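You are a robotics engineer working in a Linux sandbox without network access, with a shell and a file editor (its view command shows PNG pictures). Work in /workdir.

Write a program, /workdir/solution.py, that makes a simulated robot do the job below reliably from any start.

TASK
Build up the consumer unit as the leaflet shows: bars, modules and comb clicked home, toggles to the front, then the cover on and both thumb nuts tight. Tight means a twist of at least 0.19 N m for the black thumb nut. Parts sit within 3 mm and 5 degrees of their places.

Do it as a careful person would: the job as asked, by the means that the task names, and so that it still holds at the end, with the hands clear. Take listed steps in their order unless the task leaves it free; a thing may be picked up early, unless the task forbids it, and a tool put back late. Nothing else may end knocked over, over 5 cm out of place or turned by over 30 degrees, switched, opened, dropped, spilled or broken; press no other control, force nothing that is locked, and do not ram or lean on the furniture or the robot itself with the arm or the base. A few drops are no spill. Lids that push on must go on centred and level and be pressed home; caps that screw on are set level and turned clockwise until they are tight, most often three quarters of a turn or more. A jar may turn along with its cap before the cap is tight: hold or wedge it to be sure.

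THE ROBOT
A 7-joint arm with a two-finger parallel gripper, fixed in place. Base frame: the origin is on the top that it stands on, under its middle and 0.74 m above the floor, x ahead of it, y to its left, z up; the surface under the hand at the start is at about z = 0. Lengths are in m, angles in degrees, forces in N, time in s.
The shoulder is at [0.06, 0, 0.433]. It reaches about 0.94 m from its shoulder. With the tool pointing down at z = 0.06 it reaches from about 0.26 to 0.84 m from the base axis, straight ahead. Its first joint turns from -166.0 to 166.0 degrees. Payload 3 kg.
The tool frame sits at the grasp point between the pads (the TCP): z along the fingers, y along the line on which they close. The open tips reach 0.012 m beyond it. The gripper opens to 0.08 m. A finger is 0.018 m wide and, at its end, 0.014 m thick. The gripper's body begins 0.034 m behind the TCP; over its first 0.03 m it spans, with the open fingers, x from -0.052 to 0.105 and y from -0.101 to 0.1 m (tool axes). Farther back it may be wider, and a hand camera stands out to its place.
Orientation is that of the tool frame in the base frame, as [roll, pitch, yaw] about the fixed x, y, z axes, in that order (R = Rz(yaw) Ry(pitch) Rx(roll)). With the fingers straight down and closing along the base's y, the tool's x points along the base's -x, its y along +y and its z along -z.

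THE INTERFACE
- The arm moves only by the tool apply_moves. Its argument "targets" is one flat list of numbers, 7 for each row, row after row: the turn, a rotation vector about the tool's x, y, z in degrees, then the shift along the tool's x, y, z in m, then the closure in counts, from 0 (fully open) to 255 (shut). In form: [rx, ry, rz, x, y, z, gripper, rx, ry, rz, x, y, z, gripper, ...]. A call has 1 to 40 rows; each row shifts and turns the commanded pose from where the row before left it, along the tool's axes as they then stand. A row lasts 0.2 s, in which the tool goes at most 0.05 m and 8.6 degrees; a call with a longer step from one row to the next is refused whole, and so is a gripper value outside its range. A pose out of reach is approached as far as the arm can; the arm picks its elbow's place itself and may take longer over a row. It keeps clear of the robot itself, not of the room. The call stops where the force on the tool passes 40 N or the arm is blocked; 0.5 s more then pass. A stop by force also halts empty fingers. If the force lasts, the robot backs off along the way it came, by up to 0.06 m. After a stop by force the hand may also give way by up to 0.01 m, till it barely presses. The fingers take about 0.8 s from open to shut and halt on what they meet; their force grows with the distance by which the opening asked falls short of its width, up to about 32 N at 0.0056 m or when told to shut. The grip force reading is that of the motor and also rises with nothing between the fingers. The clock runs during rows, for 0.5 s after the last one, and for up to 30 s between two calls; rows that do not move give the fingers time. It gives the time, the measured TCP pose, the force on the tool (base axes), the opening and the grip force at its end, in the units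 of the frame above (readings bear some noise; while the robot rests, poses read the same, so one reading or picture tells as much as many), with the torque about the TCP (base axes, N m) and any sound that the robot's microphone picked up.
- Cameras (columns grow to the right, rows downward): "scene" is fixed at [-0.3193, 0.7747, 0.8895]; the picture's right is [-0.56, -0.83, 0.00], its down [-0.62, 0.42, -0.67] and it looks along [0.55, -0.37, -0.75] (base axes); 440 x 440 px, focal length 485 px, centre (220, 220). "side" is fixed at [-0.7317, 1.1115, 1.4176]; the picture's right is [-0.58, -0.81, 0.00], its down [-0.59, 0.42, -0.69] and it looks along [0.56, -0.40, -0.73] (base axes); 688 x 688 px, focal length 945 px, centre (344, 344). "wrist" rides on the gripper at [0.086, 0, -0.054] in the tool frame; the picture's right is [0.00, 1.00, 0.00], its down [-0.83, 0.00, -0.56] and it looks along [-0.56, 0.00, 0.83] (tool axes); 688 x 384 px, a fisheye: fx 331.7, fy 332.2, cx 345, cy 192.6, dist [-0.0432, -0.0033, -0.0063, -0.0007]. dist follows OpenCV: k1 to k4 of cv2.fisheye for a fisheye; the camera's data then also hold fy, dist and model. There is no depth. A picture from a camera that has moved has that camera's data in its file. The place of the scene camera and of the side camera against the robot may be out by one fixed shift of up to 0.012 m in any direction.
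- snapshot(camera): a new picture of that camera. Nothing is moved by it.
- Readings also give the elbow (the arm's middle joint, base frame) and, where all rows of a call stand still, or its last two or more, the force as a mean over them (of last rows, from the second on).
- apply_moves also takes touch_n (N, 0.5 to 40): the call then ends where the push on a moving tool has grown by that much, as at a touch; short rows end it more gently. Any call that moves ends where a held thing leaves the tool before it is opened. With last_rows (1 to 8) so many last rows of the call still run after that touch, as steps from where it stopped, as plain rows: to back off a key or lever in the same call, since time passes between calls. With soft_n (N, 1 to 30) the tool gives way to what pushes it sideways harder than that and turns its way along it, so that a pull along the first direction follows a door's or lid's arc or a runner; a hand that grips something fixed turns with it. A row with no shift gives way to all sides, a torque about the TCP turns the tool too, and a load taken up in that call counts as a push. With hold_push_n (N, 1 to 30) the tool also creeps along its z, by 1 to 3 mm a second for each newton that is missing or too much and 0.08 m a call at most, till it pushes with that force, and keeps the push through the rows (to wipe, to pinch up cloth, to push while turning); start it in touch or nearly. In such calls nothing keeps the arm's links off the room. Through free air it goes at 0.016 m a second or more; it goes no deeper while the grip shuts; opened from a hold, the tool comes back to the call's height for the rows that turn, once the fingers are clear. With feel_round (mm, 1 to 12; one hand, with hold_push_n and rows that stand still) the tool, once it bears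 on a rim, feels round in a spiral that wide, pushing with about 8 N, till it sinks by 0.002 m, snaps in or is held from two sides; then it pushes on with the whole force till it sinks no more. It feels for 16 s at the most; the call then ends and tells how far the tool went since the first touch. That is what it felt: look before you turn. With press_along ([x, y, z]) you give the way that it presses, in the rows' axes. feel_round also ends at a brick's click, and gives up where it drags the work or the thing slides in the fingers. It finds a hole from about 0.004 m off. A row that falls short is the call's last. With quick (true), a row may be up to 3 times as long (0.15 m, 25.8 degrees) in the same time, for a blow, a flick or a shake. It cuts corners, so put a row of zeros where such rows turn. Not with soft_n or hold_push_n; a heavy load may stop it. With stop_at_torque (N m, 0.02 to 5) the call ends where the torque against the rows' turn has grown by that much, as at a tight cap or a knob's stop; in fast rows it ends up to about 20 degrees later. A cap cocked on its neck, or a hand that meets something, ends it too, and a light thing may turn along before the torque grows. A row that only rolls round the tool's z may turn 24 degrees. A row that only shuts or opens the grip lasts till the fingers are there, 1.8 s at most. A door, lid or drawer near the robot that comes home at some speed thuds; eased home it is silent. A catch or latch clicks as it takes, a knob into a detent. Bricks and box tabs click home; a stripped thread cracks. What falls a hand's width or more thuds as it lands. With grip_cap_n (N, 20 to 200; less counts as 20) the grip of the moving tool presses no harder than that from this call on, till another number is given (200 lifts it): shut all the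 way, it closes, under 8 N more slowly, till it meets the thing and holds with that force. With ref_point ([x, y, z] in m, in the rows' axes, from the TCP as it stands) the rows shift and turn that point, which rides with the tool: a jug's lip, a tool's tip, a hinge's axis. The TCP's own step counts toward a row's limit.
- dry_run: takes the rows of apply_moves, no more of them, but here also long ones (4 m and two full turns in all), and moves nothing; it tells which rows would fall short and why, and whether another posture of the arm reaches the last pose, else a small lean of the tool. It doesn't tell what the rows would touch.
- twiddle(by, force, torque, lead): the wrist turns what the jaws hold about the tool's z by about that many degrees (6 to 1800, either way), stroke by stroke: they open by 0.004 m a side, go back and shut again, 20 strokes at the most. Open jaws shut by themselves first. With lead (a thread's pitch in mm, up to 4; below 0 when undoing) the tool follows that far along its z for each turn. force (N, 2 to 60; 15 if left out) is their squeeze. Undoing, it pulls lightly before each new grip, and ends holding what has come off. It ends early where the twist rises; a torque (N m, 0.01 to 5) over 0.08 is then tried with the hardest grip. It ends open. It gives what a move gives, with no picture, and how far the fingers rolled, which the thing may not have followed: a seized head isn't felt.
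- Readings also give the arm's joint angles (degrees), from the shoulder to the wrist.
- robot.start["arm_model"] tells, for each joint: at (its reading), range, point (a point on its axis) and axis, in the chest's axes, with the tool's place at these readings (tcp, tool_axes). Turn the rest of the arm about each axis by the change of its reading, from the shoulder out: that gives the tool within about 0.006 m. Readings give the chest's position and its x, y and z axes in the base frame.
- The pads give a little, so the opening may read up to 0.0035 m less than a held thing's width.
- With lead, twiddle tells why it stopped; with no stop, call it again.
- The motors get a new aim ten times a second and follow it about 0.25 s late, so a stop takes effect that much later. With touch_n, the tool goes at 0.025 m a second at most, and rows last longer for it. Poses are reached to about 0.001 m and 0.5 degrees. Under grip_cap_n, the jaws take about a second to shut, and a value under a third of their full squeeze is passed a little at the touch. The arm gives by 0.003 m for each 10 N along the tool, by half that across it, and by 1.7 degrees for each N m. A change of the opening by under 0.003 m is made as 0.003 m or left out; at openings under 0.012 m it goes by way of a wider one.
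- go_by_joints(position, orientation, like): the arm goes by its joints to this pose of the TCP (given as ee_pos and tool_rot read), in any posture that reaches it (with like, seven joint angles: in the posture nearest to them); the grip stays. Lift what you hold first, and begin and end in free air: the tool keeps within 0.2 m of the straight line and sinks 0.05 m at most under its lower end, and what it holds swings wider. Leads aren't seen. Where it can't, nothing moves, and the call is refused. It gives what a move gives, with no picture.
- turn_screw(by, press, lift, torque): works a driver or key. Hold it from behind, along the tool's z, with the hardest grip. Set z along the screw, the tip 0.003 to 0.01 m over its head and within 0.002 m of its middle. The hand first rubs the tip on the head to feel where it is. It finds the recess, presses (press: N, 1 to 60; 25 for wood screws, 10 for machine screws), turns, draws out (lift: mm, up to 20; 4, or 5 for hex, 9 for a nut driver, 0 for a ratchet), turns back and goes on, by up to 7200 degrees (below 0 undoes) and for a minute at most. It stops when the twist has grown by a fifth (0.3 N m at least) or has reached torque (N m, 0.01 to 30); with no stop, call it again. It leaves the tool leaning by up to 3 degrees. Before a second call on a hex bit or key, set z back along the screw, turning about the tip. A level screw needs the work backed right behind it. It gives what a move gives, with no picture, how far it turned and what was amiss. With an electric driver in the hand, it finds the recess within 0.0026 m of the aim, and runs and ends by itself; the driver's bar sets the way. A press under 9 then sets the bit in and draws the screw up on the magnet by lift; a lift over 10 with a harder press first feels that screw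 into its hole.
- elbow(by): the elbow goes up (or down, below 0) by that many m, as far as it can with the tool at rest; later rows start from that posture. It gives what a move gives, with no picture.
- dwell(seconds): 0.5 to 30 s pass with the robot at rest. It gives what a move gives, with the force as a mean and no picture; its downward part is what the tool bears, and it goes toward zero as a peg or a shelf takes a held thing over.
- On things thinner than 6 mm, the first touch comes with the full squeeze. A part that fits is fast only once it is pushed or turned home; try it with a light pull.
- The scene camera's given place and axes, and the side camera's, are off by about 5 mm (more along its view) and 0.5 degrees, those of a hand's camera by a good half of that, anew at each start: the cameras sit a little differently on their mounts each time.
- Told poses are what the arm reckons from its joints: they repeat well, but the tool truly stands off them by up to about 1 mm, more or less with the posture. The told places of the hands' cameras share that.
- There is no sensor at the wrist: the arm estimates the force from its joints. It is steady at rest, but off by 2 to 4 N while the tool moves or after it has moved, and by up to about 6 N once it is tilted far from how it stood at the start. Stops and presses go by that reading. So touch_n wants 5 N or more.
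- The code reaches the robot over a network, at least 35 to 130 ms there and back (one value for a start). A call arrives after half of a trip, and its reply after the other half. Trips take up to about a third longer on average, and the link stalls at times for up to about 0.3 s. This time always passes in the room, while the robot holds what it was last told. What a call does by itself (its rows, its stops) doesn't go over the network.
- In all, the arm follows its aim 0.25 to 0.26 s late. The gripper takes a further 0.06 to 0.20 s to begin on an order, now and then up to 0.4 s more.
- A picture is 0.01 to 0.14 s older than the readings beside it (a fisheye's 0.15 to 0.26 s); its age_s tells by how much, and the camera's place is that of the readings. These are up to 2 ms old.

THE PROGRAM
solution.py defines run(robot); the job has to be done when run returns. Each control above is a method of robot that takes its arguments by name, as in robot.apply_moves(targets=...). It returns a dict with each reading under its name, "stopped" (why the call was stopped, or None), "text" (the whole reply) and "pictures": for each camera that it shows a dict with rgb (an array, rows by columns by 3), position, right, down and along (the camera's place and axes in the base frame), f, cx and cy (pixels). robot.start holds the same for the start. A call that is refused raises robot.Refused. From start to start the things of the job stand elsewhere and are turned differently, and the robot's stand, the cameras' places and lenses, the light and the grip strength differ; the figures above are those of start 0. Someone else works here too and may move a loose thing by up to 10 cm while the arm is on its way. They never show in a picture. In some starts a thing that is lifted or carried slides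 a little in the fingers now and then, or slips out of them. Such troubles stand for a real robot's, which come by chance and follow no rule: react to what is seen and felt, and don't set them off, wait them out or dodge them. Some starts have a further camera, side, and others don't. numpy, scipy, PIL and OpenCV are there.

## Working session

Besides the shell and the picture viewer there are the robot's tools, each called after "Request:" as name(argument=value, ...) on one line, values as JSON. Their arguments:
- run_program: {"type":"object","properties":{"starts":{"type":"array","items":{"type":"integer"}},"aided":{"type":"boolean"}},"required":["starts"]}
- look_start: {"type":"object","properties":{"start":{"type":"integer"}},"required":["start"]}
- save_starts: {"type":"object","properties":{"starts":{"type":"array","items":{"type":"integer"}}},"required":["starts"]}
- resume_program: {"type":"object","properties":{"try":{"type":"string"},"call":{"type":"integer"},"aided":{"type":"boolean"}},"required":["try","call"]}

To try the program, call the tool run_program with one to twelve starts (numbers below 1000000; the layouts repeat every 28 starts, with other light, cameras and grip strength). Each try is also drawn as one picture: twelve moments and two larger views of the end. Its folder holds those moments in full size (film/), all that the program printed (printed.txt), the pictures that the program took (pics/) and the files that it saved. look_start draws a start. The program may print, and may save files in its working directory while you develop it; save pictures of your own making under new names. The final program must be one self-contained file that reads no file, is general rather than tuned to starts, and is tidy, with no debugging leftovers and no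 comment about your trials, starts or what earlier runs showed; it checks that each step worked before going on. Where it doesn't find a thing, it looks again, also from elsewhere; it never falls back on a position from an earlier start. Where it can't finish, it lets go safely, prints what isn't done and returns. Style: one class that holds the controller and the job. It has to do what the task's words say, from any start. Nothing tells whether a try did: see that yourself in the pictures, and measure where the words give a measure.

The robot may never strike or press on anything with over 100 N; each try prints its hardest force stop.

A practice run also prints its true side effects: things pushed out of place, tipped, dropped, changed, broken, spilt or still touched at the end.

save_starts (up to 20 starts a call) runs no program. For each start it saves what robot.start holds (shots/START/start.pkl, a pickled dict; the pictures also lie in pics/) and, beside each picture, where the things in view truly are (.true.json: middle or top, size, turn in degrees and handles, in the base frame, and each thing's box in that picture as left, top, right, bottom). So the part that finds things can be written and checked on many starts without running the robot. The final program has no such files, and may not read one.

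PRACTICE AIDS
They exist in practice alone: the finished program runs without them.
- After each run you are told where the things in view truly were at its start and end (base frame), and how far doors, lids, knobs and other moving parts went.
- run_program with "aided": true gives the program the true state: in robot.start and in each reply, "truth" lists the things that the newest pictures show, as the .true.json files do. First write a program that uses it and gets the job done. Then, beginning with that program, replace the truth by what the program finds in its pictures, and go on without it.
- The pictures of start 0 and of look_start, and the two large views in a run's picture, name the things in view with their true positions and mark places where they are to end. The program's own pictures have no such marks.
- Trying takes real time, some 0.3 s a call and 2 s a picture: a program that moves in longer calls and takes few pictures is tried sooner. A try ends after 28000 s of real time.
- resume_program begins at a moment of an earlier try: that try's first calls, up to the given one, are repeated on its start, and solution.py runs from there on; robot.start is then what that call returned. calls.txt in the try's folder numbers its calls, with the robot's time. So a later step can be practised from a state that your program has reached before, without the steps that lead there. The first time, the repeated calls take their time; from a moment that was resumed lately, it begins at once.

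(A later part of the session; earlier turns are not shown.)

```bash
cd /workdir && cat dev/p1_geo.py dev/p2_vis.py
```

```text
"""Builds up the consumer unit: bars, modules, comb, cover and thumb nuts.

Every thing is a model of boxes and cylinders.  The hand camera finds it by colour, and its
edges are then fitted to the picture, on the table as well as in the hand.  Poses are 4 x 4
matrices in the base frame, in m; the tables of sizes are in mm.
"""
from contextlib import suppress
from functools import lru_cache
from itertools import islice, product
from types import SimpleNamespace as Record

import cv2
import numpy as np
from numpy.linalg import inv, norm
from scipy.spatial.transform import Rotation

# ---------------------------------------------------------------- poses

X, Y, UP = np.eye(3)
FINGERS_DOWN = np.diag([-1.0, 1.0, -1.0])


def pose(place=(0, 0, 0), axes=np.eye(3)):
    T = np.eye(4)
    T[:3, :3], T[:3, 3] = axes, place
    return T


def turn(degrees, axis=UP):
    return Rotation.from_rotvec(np.radians(degrees) * np.asarray(axis, float)).as_matrix()


def rotation_vector(axes):
    return Rotation.from_matrix(axes).as_rotvec(degrees=True)


def apply(T, points):
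    return np.asarray(points) @ T[:3, :3].T + T[:3, 3]


def shifted(T, by):
    return pose(T[:3, 3] + by, T[:3, :3])


def spun(T, degrees, centre):
    """A pose turned round the vertical through a point."""
    return pose(centre - turn(degrees) @ centre, turn(degrees)) @ T


def direction(v):
    return v / (norm(v, axis=-1, keepdims=True) + 1e-12)


def upright(v):
    """The least turn that makes a vector point up."""
    return Rotation.align_vectors([UP], [direction(np.array(v, float))])[0].as_matrix()


def bearing(v):
    return np.degrees(np.arctan2(v[1], v[0]))


def difference(A, B):
    """Distance and angle between two poses."""
    return norm(A[:3, 3] - B[:3, 3]), norm(rotation_vector(A[:3, :3].T @ B[:3, :3]))


def tool_down(place, heading):
    """Tool pose with the fingers down and the camera looking along the heading."""
    return pose(place, turn(heading) @ FINGERS_DOWN)


# ---------------------------------------------------------------- models

PAINTS = dict(wood=(135, 113, 90), board=(62, 42, 27), label=(110, 96, 24), white=(180, 178, 177),
              grey=(145, 146, 149), rail=(160, 156, 140), slate=(88, 92, 101), black=(33, 33, 35),
              hole=(8, 8, 8), red=(140, 34, 32), blue=(29, 64, 138), yellow=(185, 150, 40),
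              green=(34, 102, 50), orange=(175, 80, 28), brass=(140, 118, 70))
PAINT = {name: i for i, name in enumerate(PAINTS)}


def box(paint, x, y, z):
    """A solid; each range is a pair of bounds or a half width."""
    return PAINT[paint], False, [(-r, r) if np.isscalar(r) else sorted(r) for r in (x, y, z)]


def cylinder(paint, x, radius, z):
    return PAINT[paint], True, [(x - radius, x + radius), (-radius, radius), z]


def make_shape(solids, step=2.0):
    """The solids as arrays, with points and tangents along all of their edges."""
    paint, is_round, ranges = (np.array(a) for a in zip(*solids))
    lo, hi = ranges[..., 0] / 1000, ranges[..., 1] / 1000
    points, tangents = [], []
    for low, size, rounded in zip(lo, hi - lo, is_round):
        if rounded:
            t = np.linspace(0, 2 * np.pi, max(16, int(size[0] * 3140 / step)), endpoint=False)
            for z in (0, 1):
                points.append(low + size * np.c_[0.5 + np.cos(t) / 2, 0.5 + np.sin(t) / 2, z + 0 * t])
                tangents.append(np.c_[-np.sin(t), np.cos(t), 0 * t])
            continue
        for axis, u, v in product(range(3), (0, 1), (0, 1)):
            n = int(size[axis] * 1000 / step + 0.4)
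            t = (np.arange(n) + 0.5) / max(n, 1)
            points.append(low + size * np.roll(np.c_[t, u + 0 * t, v + 0 * t], axis, 1))
            tangents.append(np.tile(np.eye(3)[axis], (n, 1)))
    corners = np.vstack([np.where(pick, hi, lo) for pick in product((False, True), repeat=3)])
    return Record(lo=lo, hi=hi, paint=paint, round=is_round, bounds=np.array([lo.min(0), hi.max(0)]),
                  points=np.vstack(points), tangents=np.vstack(tangents), corners=corners)


def joined(shape, part, offset):
    """One shape of two, the second shifted by the offset."""
    moved = {name: getattr(part, name) + offset for name in ("lo", "hi", "bounds", "points", "corners")}
    whole = Record(**{name: np.concatenate([array, moved.get(name, getattr(part, name))])
                      for name, array in vars(shape).items()})
    whole.bounds = np.array([whole.lo.min(0), whole.hi.max(0)])
    return whole


def holder_solids(x, y, length, width):
    """A holder for a bar or the comb: a pedestal with a three-sided wall at each end."""
    a, b = length / 2 + 0.5, width / 2 + 0.5
    solids = [box("grey", (x - a - 3, x + a + 3), (y - b - 3, y + b + 3), (15, 30))]
    for s in (-1, 1):
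        solids.append(box("grey", (x + s * a, x + s * (a + 3)), (y - b - 3, y + b + 3), (30, 36)))
        solids += [box("grey", (x + s * (a - 12), x + s * (a + 3)), (y + t * b, y + t * (b + 3)), (30, 36))
                   for t in (-1, 1)]
    return solids


def unit_shape():
    solids = [box("board", 185, 100, (0, 12)), box("label", 55.2, (-97.8, -83.7), (11, 12.2)),
              box("white", 170, 80, (12, 15)), box("rail", 120, 17.3, (15, 30))]
    for s in (-1, 1):
        solids += [box("white", 170, (s * 77, s * 80), (12, 29.8)),
                   box("white", (s * 167, s * 170), 80, (12, 29.8)),
                   cylinder("white", s * 150, 8.8, (15, 71)), cylinder("grey", s * 150, 3, (71, 89))]
        solids += holder_solids(s * 60, 60, 90, 14)
    solids += [box("black", (x - 0.4, x + 0.4), 15, (30, 36)) for x in (-110, -70, *range(-30, 111, 20))]
    return make_shape(solids + holder_solids(20, -54, 140, 12), 3.0)


def module_shape(paint, half):
    solids = [box("grey", half, (-31, 41), (5, 45.5)), box("grey", half, (-41, -31), (5, 21.2)),
              box("grey", half, (-41, -18.3), (0, 5)), box("grey", half, (18.3, 41), (0, 5)),
              box(paint, half, 22.2, (45.5, 65.3))]
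    if paint != "grey":
        solids += [box("grey" if paint == "black" else "black", half - 2.3, (-13.7, -5.6), (65.3, 73)),
                   box("white", half - 1.6, (7.4, 16.6), (65, 65.5))]
    return make_shape(solids, 1.5)


def bar_shape(paint):
    return make_shape([box(paint, 44.8, 6.8, (0, 18)), box("brass", 41, 3.9, (18, 25.7))], 1.5)


def comb_shape():
    teeth = [box("orange", (x - 3.1, x + 3.1), (5.9, 21), (16.6, 18)) for x in range(-60, 61, 20)]
    return make_shape([box("orange", 70, 5.9, (0, 22)), box("orange", 14.8, 5.9, (22, 40))] + teeth, 1.5)


def cover_shape():
    solids = []
    for s in (-1, 1):
        solids += [box("white", 170, (s * 23.8, s * 80), (41.5, 44.2)),
                   box("white", (s * 110.4, s * 170), 80, (41.5, 44.2)),
                   box("white", 170, (s * 77, s * 80), (0, 44.2)),
                   box("white", (s * 167, s * 170), 80, (0, 44.2)),
                   box("slate", 29.6, (s * 49.8, s * 60.3), (44.2, 61.8)),
                   cylinder("hole", s * 150, 3.8, (44, 44.25))]
    return make_shape(solids)


def nut_shape():
    return make_shape([cylinder("black", 0, 12.7, (4.9, 16)), cylinder("black", 0, 7, (0, 4.9)),
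                       cylinder("hole", 0, 4, (15, 16.05))], 1.0)


@lru_cache(maxsize=None)
def hand_shape(gap):
    """The gripper, its cameras and the wrist in the tool frame, at an opening in m."""
    g = gap * 500
    solids = [box("white", 21, 101, (-50, -34)), box("white", 30, 101, (-102, -50)),
              box("black", (-52, -20), 16, (-72, -34)), box("black", (68, 106), 17, (-82, -42)),
              box("black", (30, 75), 7, (-105, -68)), box("white", 48, 48, (-270, -102))]
    for s in (-1, 1):
        solids += [box("black", 9, (s * g, s * (g + 14)), (-7, 12)),
                   box("white", 10, (s * g, s * (g + 20)), (-16, -7)),
                   box("white", 11, (s * g, s * (g + 27)), (-34, -16))]
    return make_shape(solids, 8.0)


STAND = make_shape([box("black", (-200, 146), (-132, 217), (70, 101)), cylinder("grey", 0, 110, (0, 12)),
                    cylinder("grey", 0, 70, (12, 70)), box("white", (-95, 75), 95, (101, 240)),
                    cylinder("white", 60, 75, (101, 430))], 6.0)


def cast_on_shape(shape, origin, rays):
    """Distance, paint and face of the nearest solid along each ray, in the shape's frame."""
    rays = np.where(np.abs(rays) < 1e-9, 1e-9, rays)
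    distance, paint, face = np.full(len(rays), np.inf), np.zeros(len(rays), int), np.zeros(len(rays), int)
    t = (shape.bounds[:, None] - origin) / rays
    hit = np.flatnonzero(np.maximum(t.min(0).max(1), 0) <= t.max(0).min(1))
    if len(hit):
        rays = rays[hit]
        a, b = (shape.lo - origin) / rays[:, None], (shape.hi - origin) / rays[:, None]
        near, far = np.minimum(a, b), np.maximum(a, b)
        for i in np.flatnonzero(shape.round):
            centre = (shape.lo[i, :2] + shape.hi[i, :2]) / 2 - origin[:2]
            radius = (shape.hi[i, 0] - shape.lo[i, 0]) / 2
            A, B = (rays[:, :2] ** 2).sum(1), rays[:, :2] @ centre
            D = B * B - A * (centre @ centre - radius ** 2)
            root = np.sqrt(np.maximum(D, 0))
            near[:, i, :2] = np.where(D > 0, (B - root) / A, np.inf)[:, None]
            far[:, i, :2] = ((B + root) / A)[:, None]
        t = np.maximum(np.maximum(near[..., 0], near[..., 1]), near[..., 2])
        t[(t > np.minimum(np.minimum(far[..., 0], far[..., 1]), far[..., 2])) | (t < 0)] = np.inf
        first, row = t.argmin(1), np.arange(len(hit))
        distance[hit], paint[hit], face[hit] = t[row, first], shape.paint[first], near[row, first].argmax(1)
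    return distance, paint, face


def cast(bodies, origin, rays):
    """The same for the table and a list of (shape, pose), in the base frame."""
    distance = (origin[2] + 1e-4) / np.maximum(-rays[:, 2], 1e-3)
    paint, face = np.full(len(rays), PAINT["wood"]), np.full(len(rays), 2)
    for shape, T in bodies:
        t, p, f = cast_on_shape(shape, (origin - T[:3, 3]) @ T[:3, :3], rays @ T[:3, :3])
        nearer = t < distance
        distance[nearer], paint[nearer], face[nearer] = t[nearer], p[nearer], f[nearer]
    return distance, paint, face


def gap_to_shape(shape, points, limit):
    """Least distance (below 0 inside) from points in a shape's frame to the shape."""
    points = points[((points > shape.bounds[0] - limit) & (points < shape.bounds[1] + limit)).all(1)]
    if not len(points):
        return limit
    offset = points[:, None] - (shape.lo + shape.hi) / 2
    half = (shape.hi - shape.lo) / 2
    d = np.abs(offset) - half
    d[:, shape.round, 0] = norm(offset[:, shape.round, :2], axis=2) - half[shape.round, 0]
    d[:, shape.round, 1] = -1
    return min(limit, (norm(np.maximum(d, 0), axis=2) + np.minimum(d.max(2), 0)).min())


def clearance(shape, T, bodies, limit=0.02):
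    """Least distance between a shape at T and the bodies, up to the limit."""
    least = limit
    for other, U in bodies:
        relative = inv(U) @ T
        corners = apply(relative, shape.corners)
        if ((corners.min(0) < other.bounds[1] + least) & (corners.max(0) > other.bounds[0] - least)).all():
            least = gap_to_shape(other, np.vstack([corners, apply(relative, shape.points)]), least)
            least = min(least, gap_to_shape(shape, apply(inv(relative), other.points[::2]), max(least, 0)))
            if least < min(limit, 0):
                break
    return least


def lowest(shape, T):
    return apply(T, shape.points)[:, 2].min()


def middle(shape, T):
    return apply(T, shape.bounds.mean(0))


# ---------------------------------------------------------------- pictures

def project(view, points):
    """Pixels at which the fisheye camera sees these points."""
    q = (points - view.T[:3, 3]) @ view.T[:3, :3]
    r = np.hypot(q[..., 0], q[..., 1]) + 1e-12
    angle = np.arctan2(r, q[..., 2])
    bent = angle * np.polyval(view.lens, np.minimum(angle, 1.4) ** 2)
    return q[..., :2] * (bent / r)[..., None] * view.focal + view.centre


def rays_through(view, pixels):
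    m = (pixels - view.centre) / view.focal
    angle = bent = np.minimum(norm(m, axis=-1), 1.15)
    for _ in range(6):
        angle = bent / np.polyval(view.lens, angle ** 2)
    rays = np.concatenate([direction(m) * np.sin(angle)[..., None], np.cos(angle)[..., None]], -1)
    return rays @ view.T[:3, :3].T


def in_picture(view, pixels, margin=5):
    u, v = pixels[..., 0], pixels[..., 1]
    height, width = view.image.shape[:2]
    return ((u > margin) & (u < width - 1 - margin) & (v > margin) & (v < height - 1 - margin)
            & (np.hypot(u - view.centre[0], v - view.centre[1]) < width / 2 - 4 - margin))


def read_pixels(image, pixels):
    u, v = np.moveaxis(pixels.astype(np.float32), -1, 0)
    return cv2.remap(image, u, v, cv2.INTER_LINEAR, borderMode=cv2.BORDER_REPLICATE)


def colour_features(rgb):
    """Log brightness and two hues that do not depend on shading."""
    r, g, b = np.moveaxis(np.asarray(rgb, np.float32), -1, 0)
    total = r + g + b + 30
    return np.stack([0.25 * np.log(total), 1.5 * (r - g) / total, 0.9 * (r + g - 2 * b) / total], -1)


PAINT_FEATURES = colour_features(list(PAINTS.values()))


def visible_edges(view, shape, T, others):
    """Edge points of a shape that show in a view, with normal, expected contrast and weight."""
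    bodies = [(shape, T)] + view.hand + others
    eye, points = view.T[:3, 3], apply(T, shape.points)
    pixels, distance = project(view, points), norm(points - eye, axis=1)
    along = project(view, points + 1e-3 * shape.tangents @ T[:3, :3].T) - pixels
    i = np.flatnonzero(in_picture(view, pixels) & (norm(along, axis=1) * distance > 0.1))
    i = i[cast(bodies, eye, direction(points[i] - eye))[0] > distance[i] - 4e-4]
    normal = direction(along[i])[:, ::-1] * [1, -1]
    beside = rays_through(view, np.vstack([pixels[i] + side * normal for side in (-0.3, 0.3, -2, 2)]))
    depth, paint, face = (a.reshape(4, -1) for a in cast(bodies, eye, beside))
    shows = (((paint[0] != paint[1]) | (face[0] != face[1]) | (np.abs(depth[0] - depth[1]) > 0.003))
             & (depth[:2].min(0) > distance[i] - 0.002) & (depth[2:].min(0) > distance[i] - 0.012))
    alone = ((paint[:2] == paint[2:]) & (face[:2] == face[2:])).all(0)
    contrast = PAINT_FEATURES[paint[1]] - PAINT_FEATURES[paint[0]]
    return i[shows], normal[shows], contrast[shows], np.where(alone, 1.0, 0.3)[shows]


def edge_candidates(view, pixels, normal, contrast, reach):
    """Offsets along each normal at which the picture has an edge, and how well it matches."""
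    s = np.arange(-reach - 2.5, reach + 2.6, 0.5)
    line = pixels[:, None] + s[:, None] * normal[:, None]
    along = (normal[:, ::-1] * [1, -1])[:, None]
    colour = sum(read_pixels(view.image, line + k * along) for k in (-1.5, 0, 1.5)) / 3
    slope = norm(colour[:, 5:-3] - colour[:, 3:-5], axis=2)
    features = colour_features(colour)
    step = features[:, 9:-1] - features[:, 1:-9]
    size = norm(contrast, axis=1)[:, None]
    match = (np.clip(1.4 * np.einsum("nsk,nk->ns", direction(step), direction(contrast)) - 0.2, 0.02, 1)
             * np.clip(norm(step, axis=2) / (0.5 * size + 1e-6), 0.1, 1))
    before, here, after = slope[:, :-2], slope[:, 1:-1], slope[:, 2:]
    peak = (here >= before) & (here > after)
    offset = s[5:-5] + 0.25 * (before - after) / np.minimum(before - 2 * here + after, -1e-6)
    strength = (here / (colour[:, 5:-5].mean(2) + 40)) ** 2
    return peak * offset, peak * np.where(size > 0.09, match, 0.4) * strength / (strength + 0.0225)


def fit_edges(shape, T, views, others, spread, widths=(4, 2.5, 1.5, 1), frame=None, calibrate=False):
    """Moves a shape from T till its edges lie on those in the views.

    spread holds the expected shifts (mm) and turns (degrees) along the axes of frame, and widths
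    the shrinking search range in pixels.  With calibrate, the camera's place on its mount is
    fitted too and the views are moved.  Gives the pose and the share of edges that were found.
    """
    frame = pose(middle(shape, T)) if frame is None else frame
    centre, axes = frame[:3, 3], frame[:3, :3]
    spread = np.r_[spread, np.array([5, 5, 5, 0.6, 0.6, 0.6]) * calibrate] + 1e-3
    prior = 4 / (spread * np.tile(np.repeat([1e-3, np.pi / 180], 3), 2)) ** 2
    total, support = np.zeros(12), 0.0
    for width in widths:
        found = []
        for view in views:
            i, normal, contrast, weight = visible_edges(view, shape, T, others)
            if len(i) < 6:
                continue
            points = apply(T, shape.points[i])
            pixels = project(view, points)
            g = np.stack([((project(view, points + 1e-5 * e) - pixels) * normal).sum(1) * 1e5
                          for e in np.eye(3)], 1)
            jacobian = np.c_[g @ axes, np.cross(points - centre, g) @ axes, -g @ view.T[:3, :3],
                             -np.cross(points - view.T[:3, 3], g) @ view.T[:3, :3]]
            expected = weight * np.where(norm(contrast, axis=1) > 0.09, 1.0, 0.25)
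            found.append((jacobian, weight, expected,
                          *edge_candidates(view, pixels, normal, contrast, int(2.5 * width + 2))))
        if not found:
            return T, 0.0
        jacobian, weight, expected, offset, score = (np.concatenate(a) for a in zip(*found))
        best, x = score.max(1), np.zeros(12)
        for _ in range(8):
            residual = offset - (jacobian @ x)[:, None]
            vote = score * np.exp(-0.5 * (residual / width) ** 2)
            votes = vote.sum(1)
            pull = jacobian.T * (weight * votes * best / (votes + 0.15 * best + 0.02))
            x += np.linalg.solve(pull @ jacobian + np.diag(prior),
                                 pull @ ((vote * residual).sum(1) / (votes + 1e-9)) - prior * (x + total))
        support = (weight * vote.max(1)).sum() / (expected.sum() + 5)
        total += x
        spin = turn(180 / np.pi, axes @ x[3:6])
        T = pose(centre + axes @ x[:3] - spin @ centre, spin) @ T
        for view in views if calibrate else ():
            view.T = view.T @ pose(x[6:9], turn(180 / np.pi, x[9:]))
    return T, support
```

```bash
cd /workdir && cat dev/p2b_find.py dev/p3_path.py dev/p4_kinds.py
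```

```text
# ---------------------------------------------------------------- finding things by colour

EYES = np.array([turn(137.5 * i) @ turn(np.degrees(np.arccos(1 - i / 110)), Y) @ UP for i in range(220)])
COLOURS = 64 ** 3


def agreement_table():
    """How surely each colour (6 bits a channel) shows each paint.

    Column 0 is for hidden pixels, and the second half for pixels that a known thing accounts for.
    """
    rgb = np.indices((64, 64, 64)).reshape(3, -1).T * 4 + 2.0
    total, seen, likelihood = rgb.sum(1), colour_features(rgb), []
    for name, colour in PAINTS.items():
        hue = colour_features(np.outer(total / sum(colour), colour))[:, 1:]
        size, way, off = norm(hue, axis=1), direction(hue + 1e-6), seen[:, 1:] - hue
        along, across = 0.018 + 2.5 / total + 0.2 * size, 0.015 + 2 / total + 0.09 * size
        shade = np.log(total / sum(colour))
        shade /= np.where(shade > 0, 0.35 if name == "wood" else 0.4, 0.9 if name == "wood" else 0.65)
        squares = ((off * way).sum(1) / along) ** 2 + (off * way[:, ::-1] @ [1, -1] / across) ** 2 + shade ** 2
        likelihood.append(np.exp(-squares / 2) / (along * across))
    likelihood = np.array(likelihood)
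    rival = np.tile(likelihood[PAINT["wood"]], (len(PAINTS), 1))
    rival[PAINT["wood"]] = likelihood[[PAINT[p] for p in ("grey", "black", "yellow", "orange")]].max(0)
    table = likelihood / (likelihood + rival + 8)
    table[:, 0] = 0
    known = 0.3 * table
    known[PAINT["wood"]] = 1
    return np.hstack([table, known]).astype(np.float32)


AGREEMENT = agreement_table()
VIVID = AGREEMENT[[PAINT[p] for p in ("red", "blue", "yellow", "green", "orange")]].max(0) > 0.6


def table_colour(pictures):
    """The commonest hue in the middle of the pictures, at its usual brightness."""
    rgb = np.vstack([p["rgb"][:260:4, 90:-90:4].reshape(-1, 3) for p in pictures]) + 1.0
    rgb = rgb[(rgb[:, 0] > 1.08 * rgb[:, 2]) & (rgb.sum(1) > 120)]
    hue = colour_features(rgb)[:, 1:]
    mode = np.median(hue, 0)
    for _ in range(8):
        near = norm(hue - mode, axis=1) < 0.05
        mode = hue[near].mean(0)
    return np.median(rgb[near], 0)


def make_view(picture, wood, mount, hand):
    """A picture, balanced so that the table has its known colour, with its camera."""
    image = cv2.GaussianBlur(picture["rgb"].astype(np.float32), (0, 0), 0.6) * np.float32(PAINTS["wood"] / wood)
    rgb = image[::4, ::4].reshape(-1, 3)
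    on_table = norm((colour_features(rgb) - PAINT_FEATURES[PAINT["wood"]])[:, 1:], axis=1) < 0.04
    if on_table.mean() > 0.03:
        image *= np.clip(sum(PAINTS["wood"]) / np.percentile(rgb[on_table].sum(1), 60), 0.6, 1.6)
    left, _, right = np.linalg.svd(np.array([picture["right"], picture["down"], picture["along"]]).T)
    told = pose(picture["position"], left @ right)
    view = Record(image=image, told=told, T=told @ mount, hand=hand, masks={},
                  focal=np.array([picture["f"], picture["fy"]]), centre=np.array([picture["cx"], picture["cy"]]),
                  lens=np.r_[picture["dist"][::-1], 1])
    height, width = image.shape[:2]
    grid = np.stack(np.meshgrid(np.arange(0.5, width, 2), np.arange(0.5, height, 2)), -1)
    view.rays = (rays_through(view, grid) @ view.T[:3, :3]).reshape(-1, 3)
    view.outside = ~in_picture(view, grid, 1)
    view.colours = np.maximum(np.minimum(image, 255).astype(int) // 4 @ [4096, 64, 1], 1).astype(np.int32)
    return view


def covered(view, bodies):
    """The pixels that these bodies account for."""
    mask, colours = np.zeros(view.outside.shape, np.uint8), view.colours[::2, ::2].ravel()
    for shape, T in bodies:
        key = id(shape), T.tobytes()
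        if key not in view.masks:
            camera = inv(T) @ view.T
            offset, radius = shape.bounds.mean(0) - camera[:3, 3], norm(np.ptp(shape.bounds, axis=0)) / 2
            least = np.sqrt(offset @ offset - radius ** 2) if norm(offset) > radius else -np.inf
            i = np.flatnonzero(view.rays @ (offset @ camera[:3, :3]) > least)
            distance, paint, _ = cast_on_shape(shape, camera[:3, 3], view.rays[i] @ camera[:3, :3].T)
            view.masks[key] = i[(distance < np.inf) & (~VIVID[colours[i]] | (AGREEMENT[paint, colours[i]] > 0.3))]
        mask.flat[view.masks[key]] = 1
    mask = cv2.resize(mask | view.outside, view.colours.shape[::-1], interpolation=cv2.INTER_NEAREST)
    return cv2.dilate(mask, np.ones((3, 3))) > 0


def hide(view, bodies, behind=False):
    """Blanks the hand and these bodies for a search, or marks them as what lies behind the sought thing."""
    view.open = np.where(covered(view, bodies), (view.colours + COLOURS) * behind, view.colours)
    view.open[covered(view, view.hand)] = 0


def open_colours(view, points):
    u, v = np.moveaxis(project(view, points) + 0.5, -1, 0).astype(int)
    return view.open[np.clip(v, 0, len(view.open) - 1), np.clip(u, 0, view.open.shape[1] - 1)]


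def paint_share(views, paint, points):
    """How much of the paint the views show at these points."""
    hits, seen = 0.0, 1.0
    for view in views:
        colour, weight = open_colours(view, points), 1 / ((points - view.T[:3, 3]) ** 2).sum(-1)
        hits, seen = hits + weight * AGREEMENT[paint, colour], seen + weight * (colour > 0)
    return hits / seen


def resting_pose(shape, up):
    """The shape on the table with this direction of its own upward, its middle over the origin."""
    axes = upright(up)
    points = shape.points @ axes.T
    return pose(-np.r_[(points.min(0) + points.max(0))[:2] / 2, points[:, 2].min()], axes)


def make_looks(shape, count=120):
    """For each direction of view: points on a shape and beside it, with their paints."""
    margin, centre = 0.006 + 0.05 * np.ptp(shape.bounds, axis=0).max(), shape.bounds.mean(0)
    aims = np.random.default_rng(0).uniform(shape.bounds[0] - margin, shape.bounds[1] + margin, (900, 3))
    points, paints = [], []
    for eye in centre + 0.45 * EYES:
        rays = direction(aims - eye)
        distance, paint, _ = cast_on_shape(shape, eye, rays)
        points.append(eye + rays * np.where(distance < np.inf, distance, norm(aims - eye, axis=1))[:, None])
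        paints.append(np.where(distance < np.inf, paint, PAINT["wood"]))
    area = np.bincount(np.ravel(paints[:90]), minlength=len(PAINTS)) / np.size(paints[:90])
    share = np.sqrt(area) * (area > 0.003)
    share /= share.sum()
    quota = np.round(count * share).astype(int)
    chosen = np.array([np.concatenate([np.resize(np.flatnonzero(paint == p), n) for p, n in enumerate(quota)])
                       for paint in paints])
    paint = np.repeat(np.arange(len(PAINTS)), quota)
    return Record(points=np.take_along_axis(np.array(points), chosen[..., None], 1), paint=paint, centre=centre,
                  shows=np.take_along_axis(np.array(paints), chosen, 1) == paint, share=share[quota > 0],
                  groups=(paint[:, None] == np.flatnonzero(quota)) / quota[quota > 0])


def colour_scores(looks, axes, places, views, stride=1):
    """How well a shape explains the open pixels in each of these poses (0 to 1)."""
    hits, seen = np.zeros((2, len(places), len(looks.share)))
    centres = places + axes @ looks.centre
    for view in views:
        i = np.flatnonzero(in_picture(view, project(view, centres), -30))
        toward = np.einsum("nj,njk->nk", view.T[:3, 3] - centres[i], axes[i])
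        side = (toward @ EYES.T).argmax(1)
        colour = open_colours(view, looks.points[side, ::stride] @ axes[i].swapaxes(1, 2) + places[i, None])
        weight = stride * looks.shows[side, ::stride] / (toward ** 2).sum(1)[:, None]
        hits[i] += weight * AGREEMENT[looks.paint[::stride], colour] @ looks.groups[::stride]
        seen[i] += weight * (colour > 0) @ looks.groups[::stride]
    return np.exp(np.log((hits + 0.2) / (seen + 1) + 0.03) @ looks.share)


def climb(looks, T, views, step, level):
    """The best score and pose near a given one; a level shape only slides and turns on the table."""
    moves = np.array(list(product((0, -1, 1), repeat=6)))
    moves = moves[~moves[:, 2:5].any(1) if level else np.count_nonzero(moves, 1) <= 3]
    scale = 1.0
    for _ in range(14):
        axes = turn(scale * (6 if level else 10), moves[:, 3:]) @ T[:3, :3]
        places = apply(T, looks.centre) + scale * step * moves[:, :3] - axes @ looks.centre
        scores = colour_scores(looks, axes, places, views)
        best = scores.argmax()
        T, scale = pose(places[best], axes[best]), scale if best else scale / 2
        if scale < 0.25:
            break
    return scores[best], T


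def likely_poses(looks, key, views, region, rest):
    """The best few (score, pose) of a shape in a region, seeded where its key paint shows.

    With a resting pose the shape stands on the table; without one it may lie anyhow and on other things.
    """
    level = rest is not None
    sides = EYES @ rest[2, :3] > 0.8 if level else slice(None)
    keyed = looks.points[sides][looks.shows[sides] & (looks.paint == key)]
    if not len(keyed):
        return []
    spread = apply(rest, keyed)[:, :2].std(0) if level else np.sort(keyed.std(0))[1:]
    step, centre = np.clip(0.7 * spread.min(), 0.005, 0.02), keyed.mean(0)
    heights = [apply(rest, centre)[2]] if level else np.arange(0.01, 0.13, 0.01)
    cells = np.stack(np.meshgrid(*(np.arange(lo, hi, step) for lo, hi in np.transpose(region)), heights), -1)
    shown = paint_share(views, key, cells)
    inner, outer = (cv2.GaussianBlur(shown, (0, 0), k * norm(spread) / step) for k in (0.5, 1.5))
    cells = cells.reshape(-1, 3)[np.argsort((outer - inner).ravel())[:250]]
    if level:
        axes = np.repeat(turn(12, np.outer(range(30), UP)) @ rest[:3, :3], len(cells), 0)
        cells = np.tile(cells, (30, 1))
    else:
        axes = Rotation.random(20000, 0).as_matrix()
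        cells = cells[(len(cells) * np.linspace(0, 0.99, len(axes)) ** 2).astype(int)]
    places, found = cells - axes @ centre, []
    scores = colour_scores(looks, axes, places, views, 2)
    for _ in range(3 if level else 12):
        best = scores.argmax()
        found.append(climb(looks, pose(places[best], axes[best]), views, 0.7 * step, level))
        scores[(norm(cells - cells[best], axis=1) < 3 * step) & ((axes * axes[best]).sum((1, 2)) > 2.6)] = 0
    return sorted(found, key=lambda f: -f[0])


def colour_match(shape, T, views, others):
    """How well the visible pixels of a shape show its paints, and how much of it is visible."""
    aims = apply(T, np.random.default_rng(0).uniform(*shape.bounds, (1500, 3)))
    hits, seen, visible = np.zeros(len(PAINTS)), np.zeros(len(PAINTS)), 0.0
    for view in views:
        eye, pixels = view.T[:3, 3], project(view, aims)
        rays = direction(aims - eye)
        distance, paint, _ = cast([(shape, T)], eye, rays)
        own = paint != PAINT["wood"]
        shows = own & in_picture(view, pixels) & (cast(others + view.hand, eye, rays)[0] > distance - 0.001)
        u, v = (pixels[shows] + 0.5).astype(int).T
        weight = 1 / distance[shows] ** 2
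        hits += np.bincount(paint[shows], weight * AGREEMENT[paint[shows], view.colours[v, u]], len(PAINTS))
        seen += np.bincount(paint[shows], weight, len(PAINTS))
        visible = max(visible, shows.sum() / max(own.sum(), 1))
    if not visible:
        return 0.0, 0.0
    return np.exp(np.average(np.log(hits / (seen + 1e-9) + 0.03), weights=np.sqrt(seen))), visible


def settle(shape, T, views, others, spread, frame=None):
    """Fits the edges, searching as widely as the spread asks.  Gives the pose and its quality."""
    centre = middle(shape, T)
    worth = [in_picture(v, project(v, apply(T, shape.points[::7]))).mean() / norm(v.T[:3, 3] - centre) for v in views]
    views = [views[i] for i in np.argsort(worth)[::-1][:4] if worth[i] > 0.3 * max(worth)]
    if not views:
        return T, 0.0
    widest = np.clip(max(spread[:3]) / 1000 * views[0].focal[0] / norm(views[0].T[:3, 3] - centre), 2, 9)
    T, support = fit_edges(shape, T, views, others, spread, np.geomspace(widest, 1, 5), frame)
    return T, np.sqrt(support * colour_match(shape, T, views, others)[0])


# ---------------------------------------------------------------- paths

SHOULDER = np.array([0.06, 0.0, 0.433])


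def to_polar(T):
    """Radius, azimuth and height round the shoulder, and the tool's heading and lean from there."""
    offset = T[:2, 3] - SHOULDER[:2]
    axes = turn(-bearing(offset)) @ T[:3, :3] @ FINGERS_DOWN
    lean = direction(np.cross(UP, axes[:, 2])) * np.degrees(np.arccos(np.clip(axes[2, 2], -1, 1)))
    heading = (bearing(turn(-1, lean) @ axes[:, 0]) + 135) % 360 - 135
    return np.array([norm(offset), bearing(offset), T[2, 3], heading, *lean[:2]])


def from_polar(radius, azimuth, height, heading, roll=0.0, pitch=0.0):
    place = turn(azimuth) @ [radius, 0, height] + SHOULDER * [1, 1, 0]
    return pose(place, turn(azimuth) @ turn(1, [roll, pitch, 0]) @ turn(heading) @ FINGERS_DOWN)


def wrist_at(T):
    """The wrist's place from the shoulder at a tool pose."""
    flange = T[:3, 3] - 0.207 * T[:3, 2] - SHOULDER
    return flange - 0.088 * direction(flange - (flange @ T[:3, 2]) * T[:3, 2])


def stretch(T):
    return norm(wrist_at(T))


def wrist_bend(T):
    """The sines by which the hand is bent from the forearm with the elbow up: inward and sideways."""
    wrist, d = wrist_at(T), stretch(T)
    slope = np.arccos(wrist[2] / d) + np.arccos(min(1, (d * d + 0.0476) / (0.7856 * d)))
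    return (T[:3, 2] @ turn(bearing(wrist)) @ turn(np.degrees(slope) + 12.1, Y))[:2]


def strained(T):
    """Whether a pose takes the elbow or the wrist to the end of its range."""
    inward, sideways = wrist_bend(T)
    return stretch(T) < 0.225 or inward < (0.1 if abs(sideways) > 0.1 else -0.5)


def outward(T):
    return direction(np.r_[T[:2, 3] - SHOULDER[:2], 0])


def eased(T):
    """The pose, moved outward till the arm is no longer folded tightly nor its wrist straight."""
    while stretch(T) < 0.27 or stretch(T) < 0.4 and wrist_bend(T)[0] < 0.17:
        T = shifted(T, 0.005 * outward(T))
    return T


def arc(A, B):
    """Poses from A to B along an arc round the shoulder that keeps the wrist within its range."""
    a, b = to_polar(A), to_polar(B)
    count = int(max(1, np.ceil(np.abs((b - a) / [0.03, 4, 0.03, 8, 6, 6]).max())))
    return [from_polar(*(a + (b - a) * i / count)) for i in range(1, count + 1)]


def rows_along(poses, closure, step=0.04, spin=8.0):
    rows = []
    for A, B in zip(poses, poses[1:]):
        rotation, shift = rotation_vector(A[:3, :3].T @ B[:3, :3]), B[:3, 3] - A[:3, 3]
        n = int(max(1, np.ceil(norm(shift) / step), np.ceil(norm(rotation) / spin)))
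        rows += [[*rotation / n, *shift / n @ A[:3, :3] @ turn(i / n, rotation), closure] for i in range(n)]
    return rows


def closure_for(gap):
    return int(np.clip(255 * (1 - gap / 0.08), 0, 255))


def between(A, B, share):
    rotation = rotation_vector(A[:3, :3].T @ B[:3, :3])
    return pose(A[:3, 3] + share * (B - A)[:3, 3], A[:3, :3] @ turn(share, rotation))


def line(A, B, step=0.03):
    distance, angle = difference(A, B)
    count = int(np.ceil(max(distance / step, angle / 8) - 1e-6))
    return [between(A, B, i / count) for i in range(1, count + 1)] or [B]


def within_reach(T, spare_turn=0, spare_stretch=0.0):
    return (0.19 + spare_stretch < stretch(T) < 0.715 - spare_stretch
            and -115 + spare_turn < to_polar(T)[3] < 205 - spare_turn)


def can_grip(T):
    """Whether the fingers point downward enough and close along the table."""
    return abs(T[2, 1]) < 0.65 and T[2, 2] < -0.35


def room(load, T, bodies, limit=0.02, table=True):
    """Least distance from what the tool carries at T to the bodies and the table, up to the limit."""
    return min(clearance(shape, T @ H, bodies, min(limit, lowest(shape, T @ H)) if table else limit)
               for shape, H in load)


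def lifted(load, T, height):
    """The pose, raised till what the tool carries is that high over the table."""
    return shifted(T, UP * max(0, height - min(lowest(shape, T @ H) for shape, H in load)))


def alike_poses(A, B, distance, angle):
    return (np.array(difference(A, B)) < (distance, angle)).all()


def alike(thing, A, B, distance, angle):
    return any(alike_poses(A @ pose(axes=turn(a)), B, distance, angle + 8 * (len(thing.kind.turns) > 2))
               for a in thing.kind.turns)


# ---------------------------------------------------------------- the parts and the leaflet's steps

def hold(point, axis, width, seats=-1, cost=0.0):
    """Tool poses in a part's frame, with the pads on a point (mm) and the tool leaning round the axis.

    Up to a lean of seats degrees, the part can be fitted with that grip."""
    grips = []
    for side, lean in product((1, -1), range(-180, 180, 5)):
        y, z = side * axis, turn(lean, axis) @ (Y if axis[2] else -UP)
        grips.append(Record(T=pose(np.divide(point, 1000) - 0.005 * z, np.c_[np.cross(y, z), y, z]),
                            width=width / 1000, seats=abs(lean) <= seats, cost=cost))
    return grips


def make_kind(shape, key, holds=(), ups=((0, UP),), turns=(0,), heading=180, hover=0.012, play=0.0005):
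    """A kind of thing.

    key: the paint by which it is spotted.  ups: how it can rest, each with the number of regrips
    that stand it up.  turns: the turns that leave it looking the same.  heading: the hand's best
    heading in the unit.  hover: the height at which it is lined up.  play: how closely.
    """
    return Record(shape=shape, key=PAINT[key], grips=sum(holds, []), turns=turns, heading=heading,
                  hover=hover, play=play,
                  rests=[Record(rank=rank, T=resting_pose(shape, up)) for rank, up in ups])


def module_kind(paint, half=8.6):
    holds = [hold((0, 0, 55), Y, 44.4, seats=0), hold((0, 0, 60), Y, 44.4, cost=0.3),
             hold((0, 0, 55), X, 2 * half, cost=0.5)]
    holds += [hold((0, y, 25), X, 2 * half, cost=1.0) for y in (-28, 0, 28)]
    holds += [hold((0, 7, 35.2), UP, 60.3, cost=0.5), hold((0, 32, 22.8), UP, 45.5, cost=0.5),
              hold((0, -32, 10.6), UP, 21.2, cost=1.0)]
    return make_kind(module_shape(paint, half), paint, holds, hover=0.015, play=0.0007,
                     ups=[(0, UP), (1, X), (1, -X), (1, -Y), (1, Y)])


def bar_kind(paint):
    holds = [hold((0, 0, 11), Y, 13.6, seats=0)]
    holds += [hold((x, 0, 11), Y, 13.6, cost=0.5) for x in (-32, 32)]
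    holds += [hold((x, 0, 12.8), UP, 25.7, cost=0.5) for x in (-32, 32)]
    return make_kind(bar_shape(paint), paint, holds, ups=[(0, UP), (1, X), (1, -X), (2, Y), (2, -Y)],
                     turns=(0, 180), hover=0.011)


ASKEW = Record(rank=3, T=None)
KINDS = {
    "unit": make_kind(unit_shape(), "label"),
    "cover": make_kind(cover_shape(), "white", [hold((0, y, 53), Y, 10.5, seats=30) for y in (-55, 55)],
                       turns=(0, 180), hover=0.032),
    "leaflet": make_kind(make_shape([box("white", 210, (0, 3), (0, 303))], 6.0), "white",
                         ups=[(0, (0, -0.5, 0.866))]),
    "main isolator": module_kind("red", 18.6),
    "blue breaker": module_kind("blue"),
    "yellow breaker": module_kind("yellow"),
    "green breaker": module_kind("green"),
    "trip module": module_kind("black", 18.6),
    "blank module": module_kind("grey"),
    "neutral bar": bar_kind("blue"),
    "earth bar": bar_kind("green"),
    "comb": make_kind(comb_shape(), "orange",
                      [hold((0, 0, 35), X, 29.6, seats=0), hold((0, 0, 32), Y, 11.8, cost=0.3),
                       hold((0, 0, 20), UP, 40, cost=0.5), hold((-50, 0, 11), UP, 22, cost=0.7),
                       hold((50, 0, 11), UP, 22, cost=0.7)],
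                      ups=[(0, UP), (1, Y), (1, (0, -0.74, 0.67)), (1, (0, -0.82, -0.57))],
                      heading=90, hover=0.011),
    "thumb nut": make_kind(nut_shape(), "black",
                           [hold((0, 0, 9), turn(a) @ X, 25, seats=0) for a in range(0, 180, 15)],
                           ups=[(0, UP), (1, X), (2, -UP)], turns=range(0, 360, 15), hover=0.02),
}

# Each part with its place in the unit (mm): x to the right, y to the back.
STEPS = [("neutral bar", (-60, 60, 30.5)), ("earth bar", (60, 60, 30.5)),
         ("main isolator", (-90, 0, 25)), ("trip module", (-50, 0, 25)),
         ("blue breaker", (-20, 0, 25)), ("blue breaker", (0, 0, 25)), ("yellow breaker", (20, 0, 25)),
         ("green breaker", (40, 0, 25)), ("yellow breaker", (60, 0, 25)), ("green breaker", (80, 0, 25)),
         ("blank module", (100, 0, 25)), ("comb", (20, -54, 30.5)), ("cover", (0, 0, 30.5)),
         ("thumb nut", (-150, 0, 74.8)), ("thumb nut", (150, 0, 74.8))]


def place_of(step):
    return pose(np.divide(step[1], 1000))


TABLE = np.array([[-0.15, -0.8], [1.0, 0.95]])
SURVEY = [(a, -90) for a in (100, 70, 40, 10, -20, -50)] + [(a, 90) for a in (-95, -65, -35, -5, 25, 55)]
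ROUND_THE_UNIT = [(-0.1, -0.03, 90), (0.1, -0.03, 90), (0.05, 0, 180), (-0.12, 0, 180), (0, 0, 260)]
LABEL = np.array(list(product(np.linspace(-0.05, 0.05, 21), (-0.095, -0.09, -0.086), [0.012])))
TRAVEL_HEIGHT = 0.11
SURE = 0.15
TIGHT = 0.3
```

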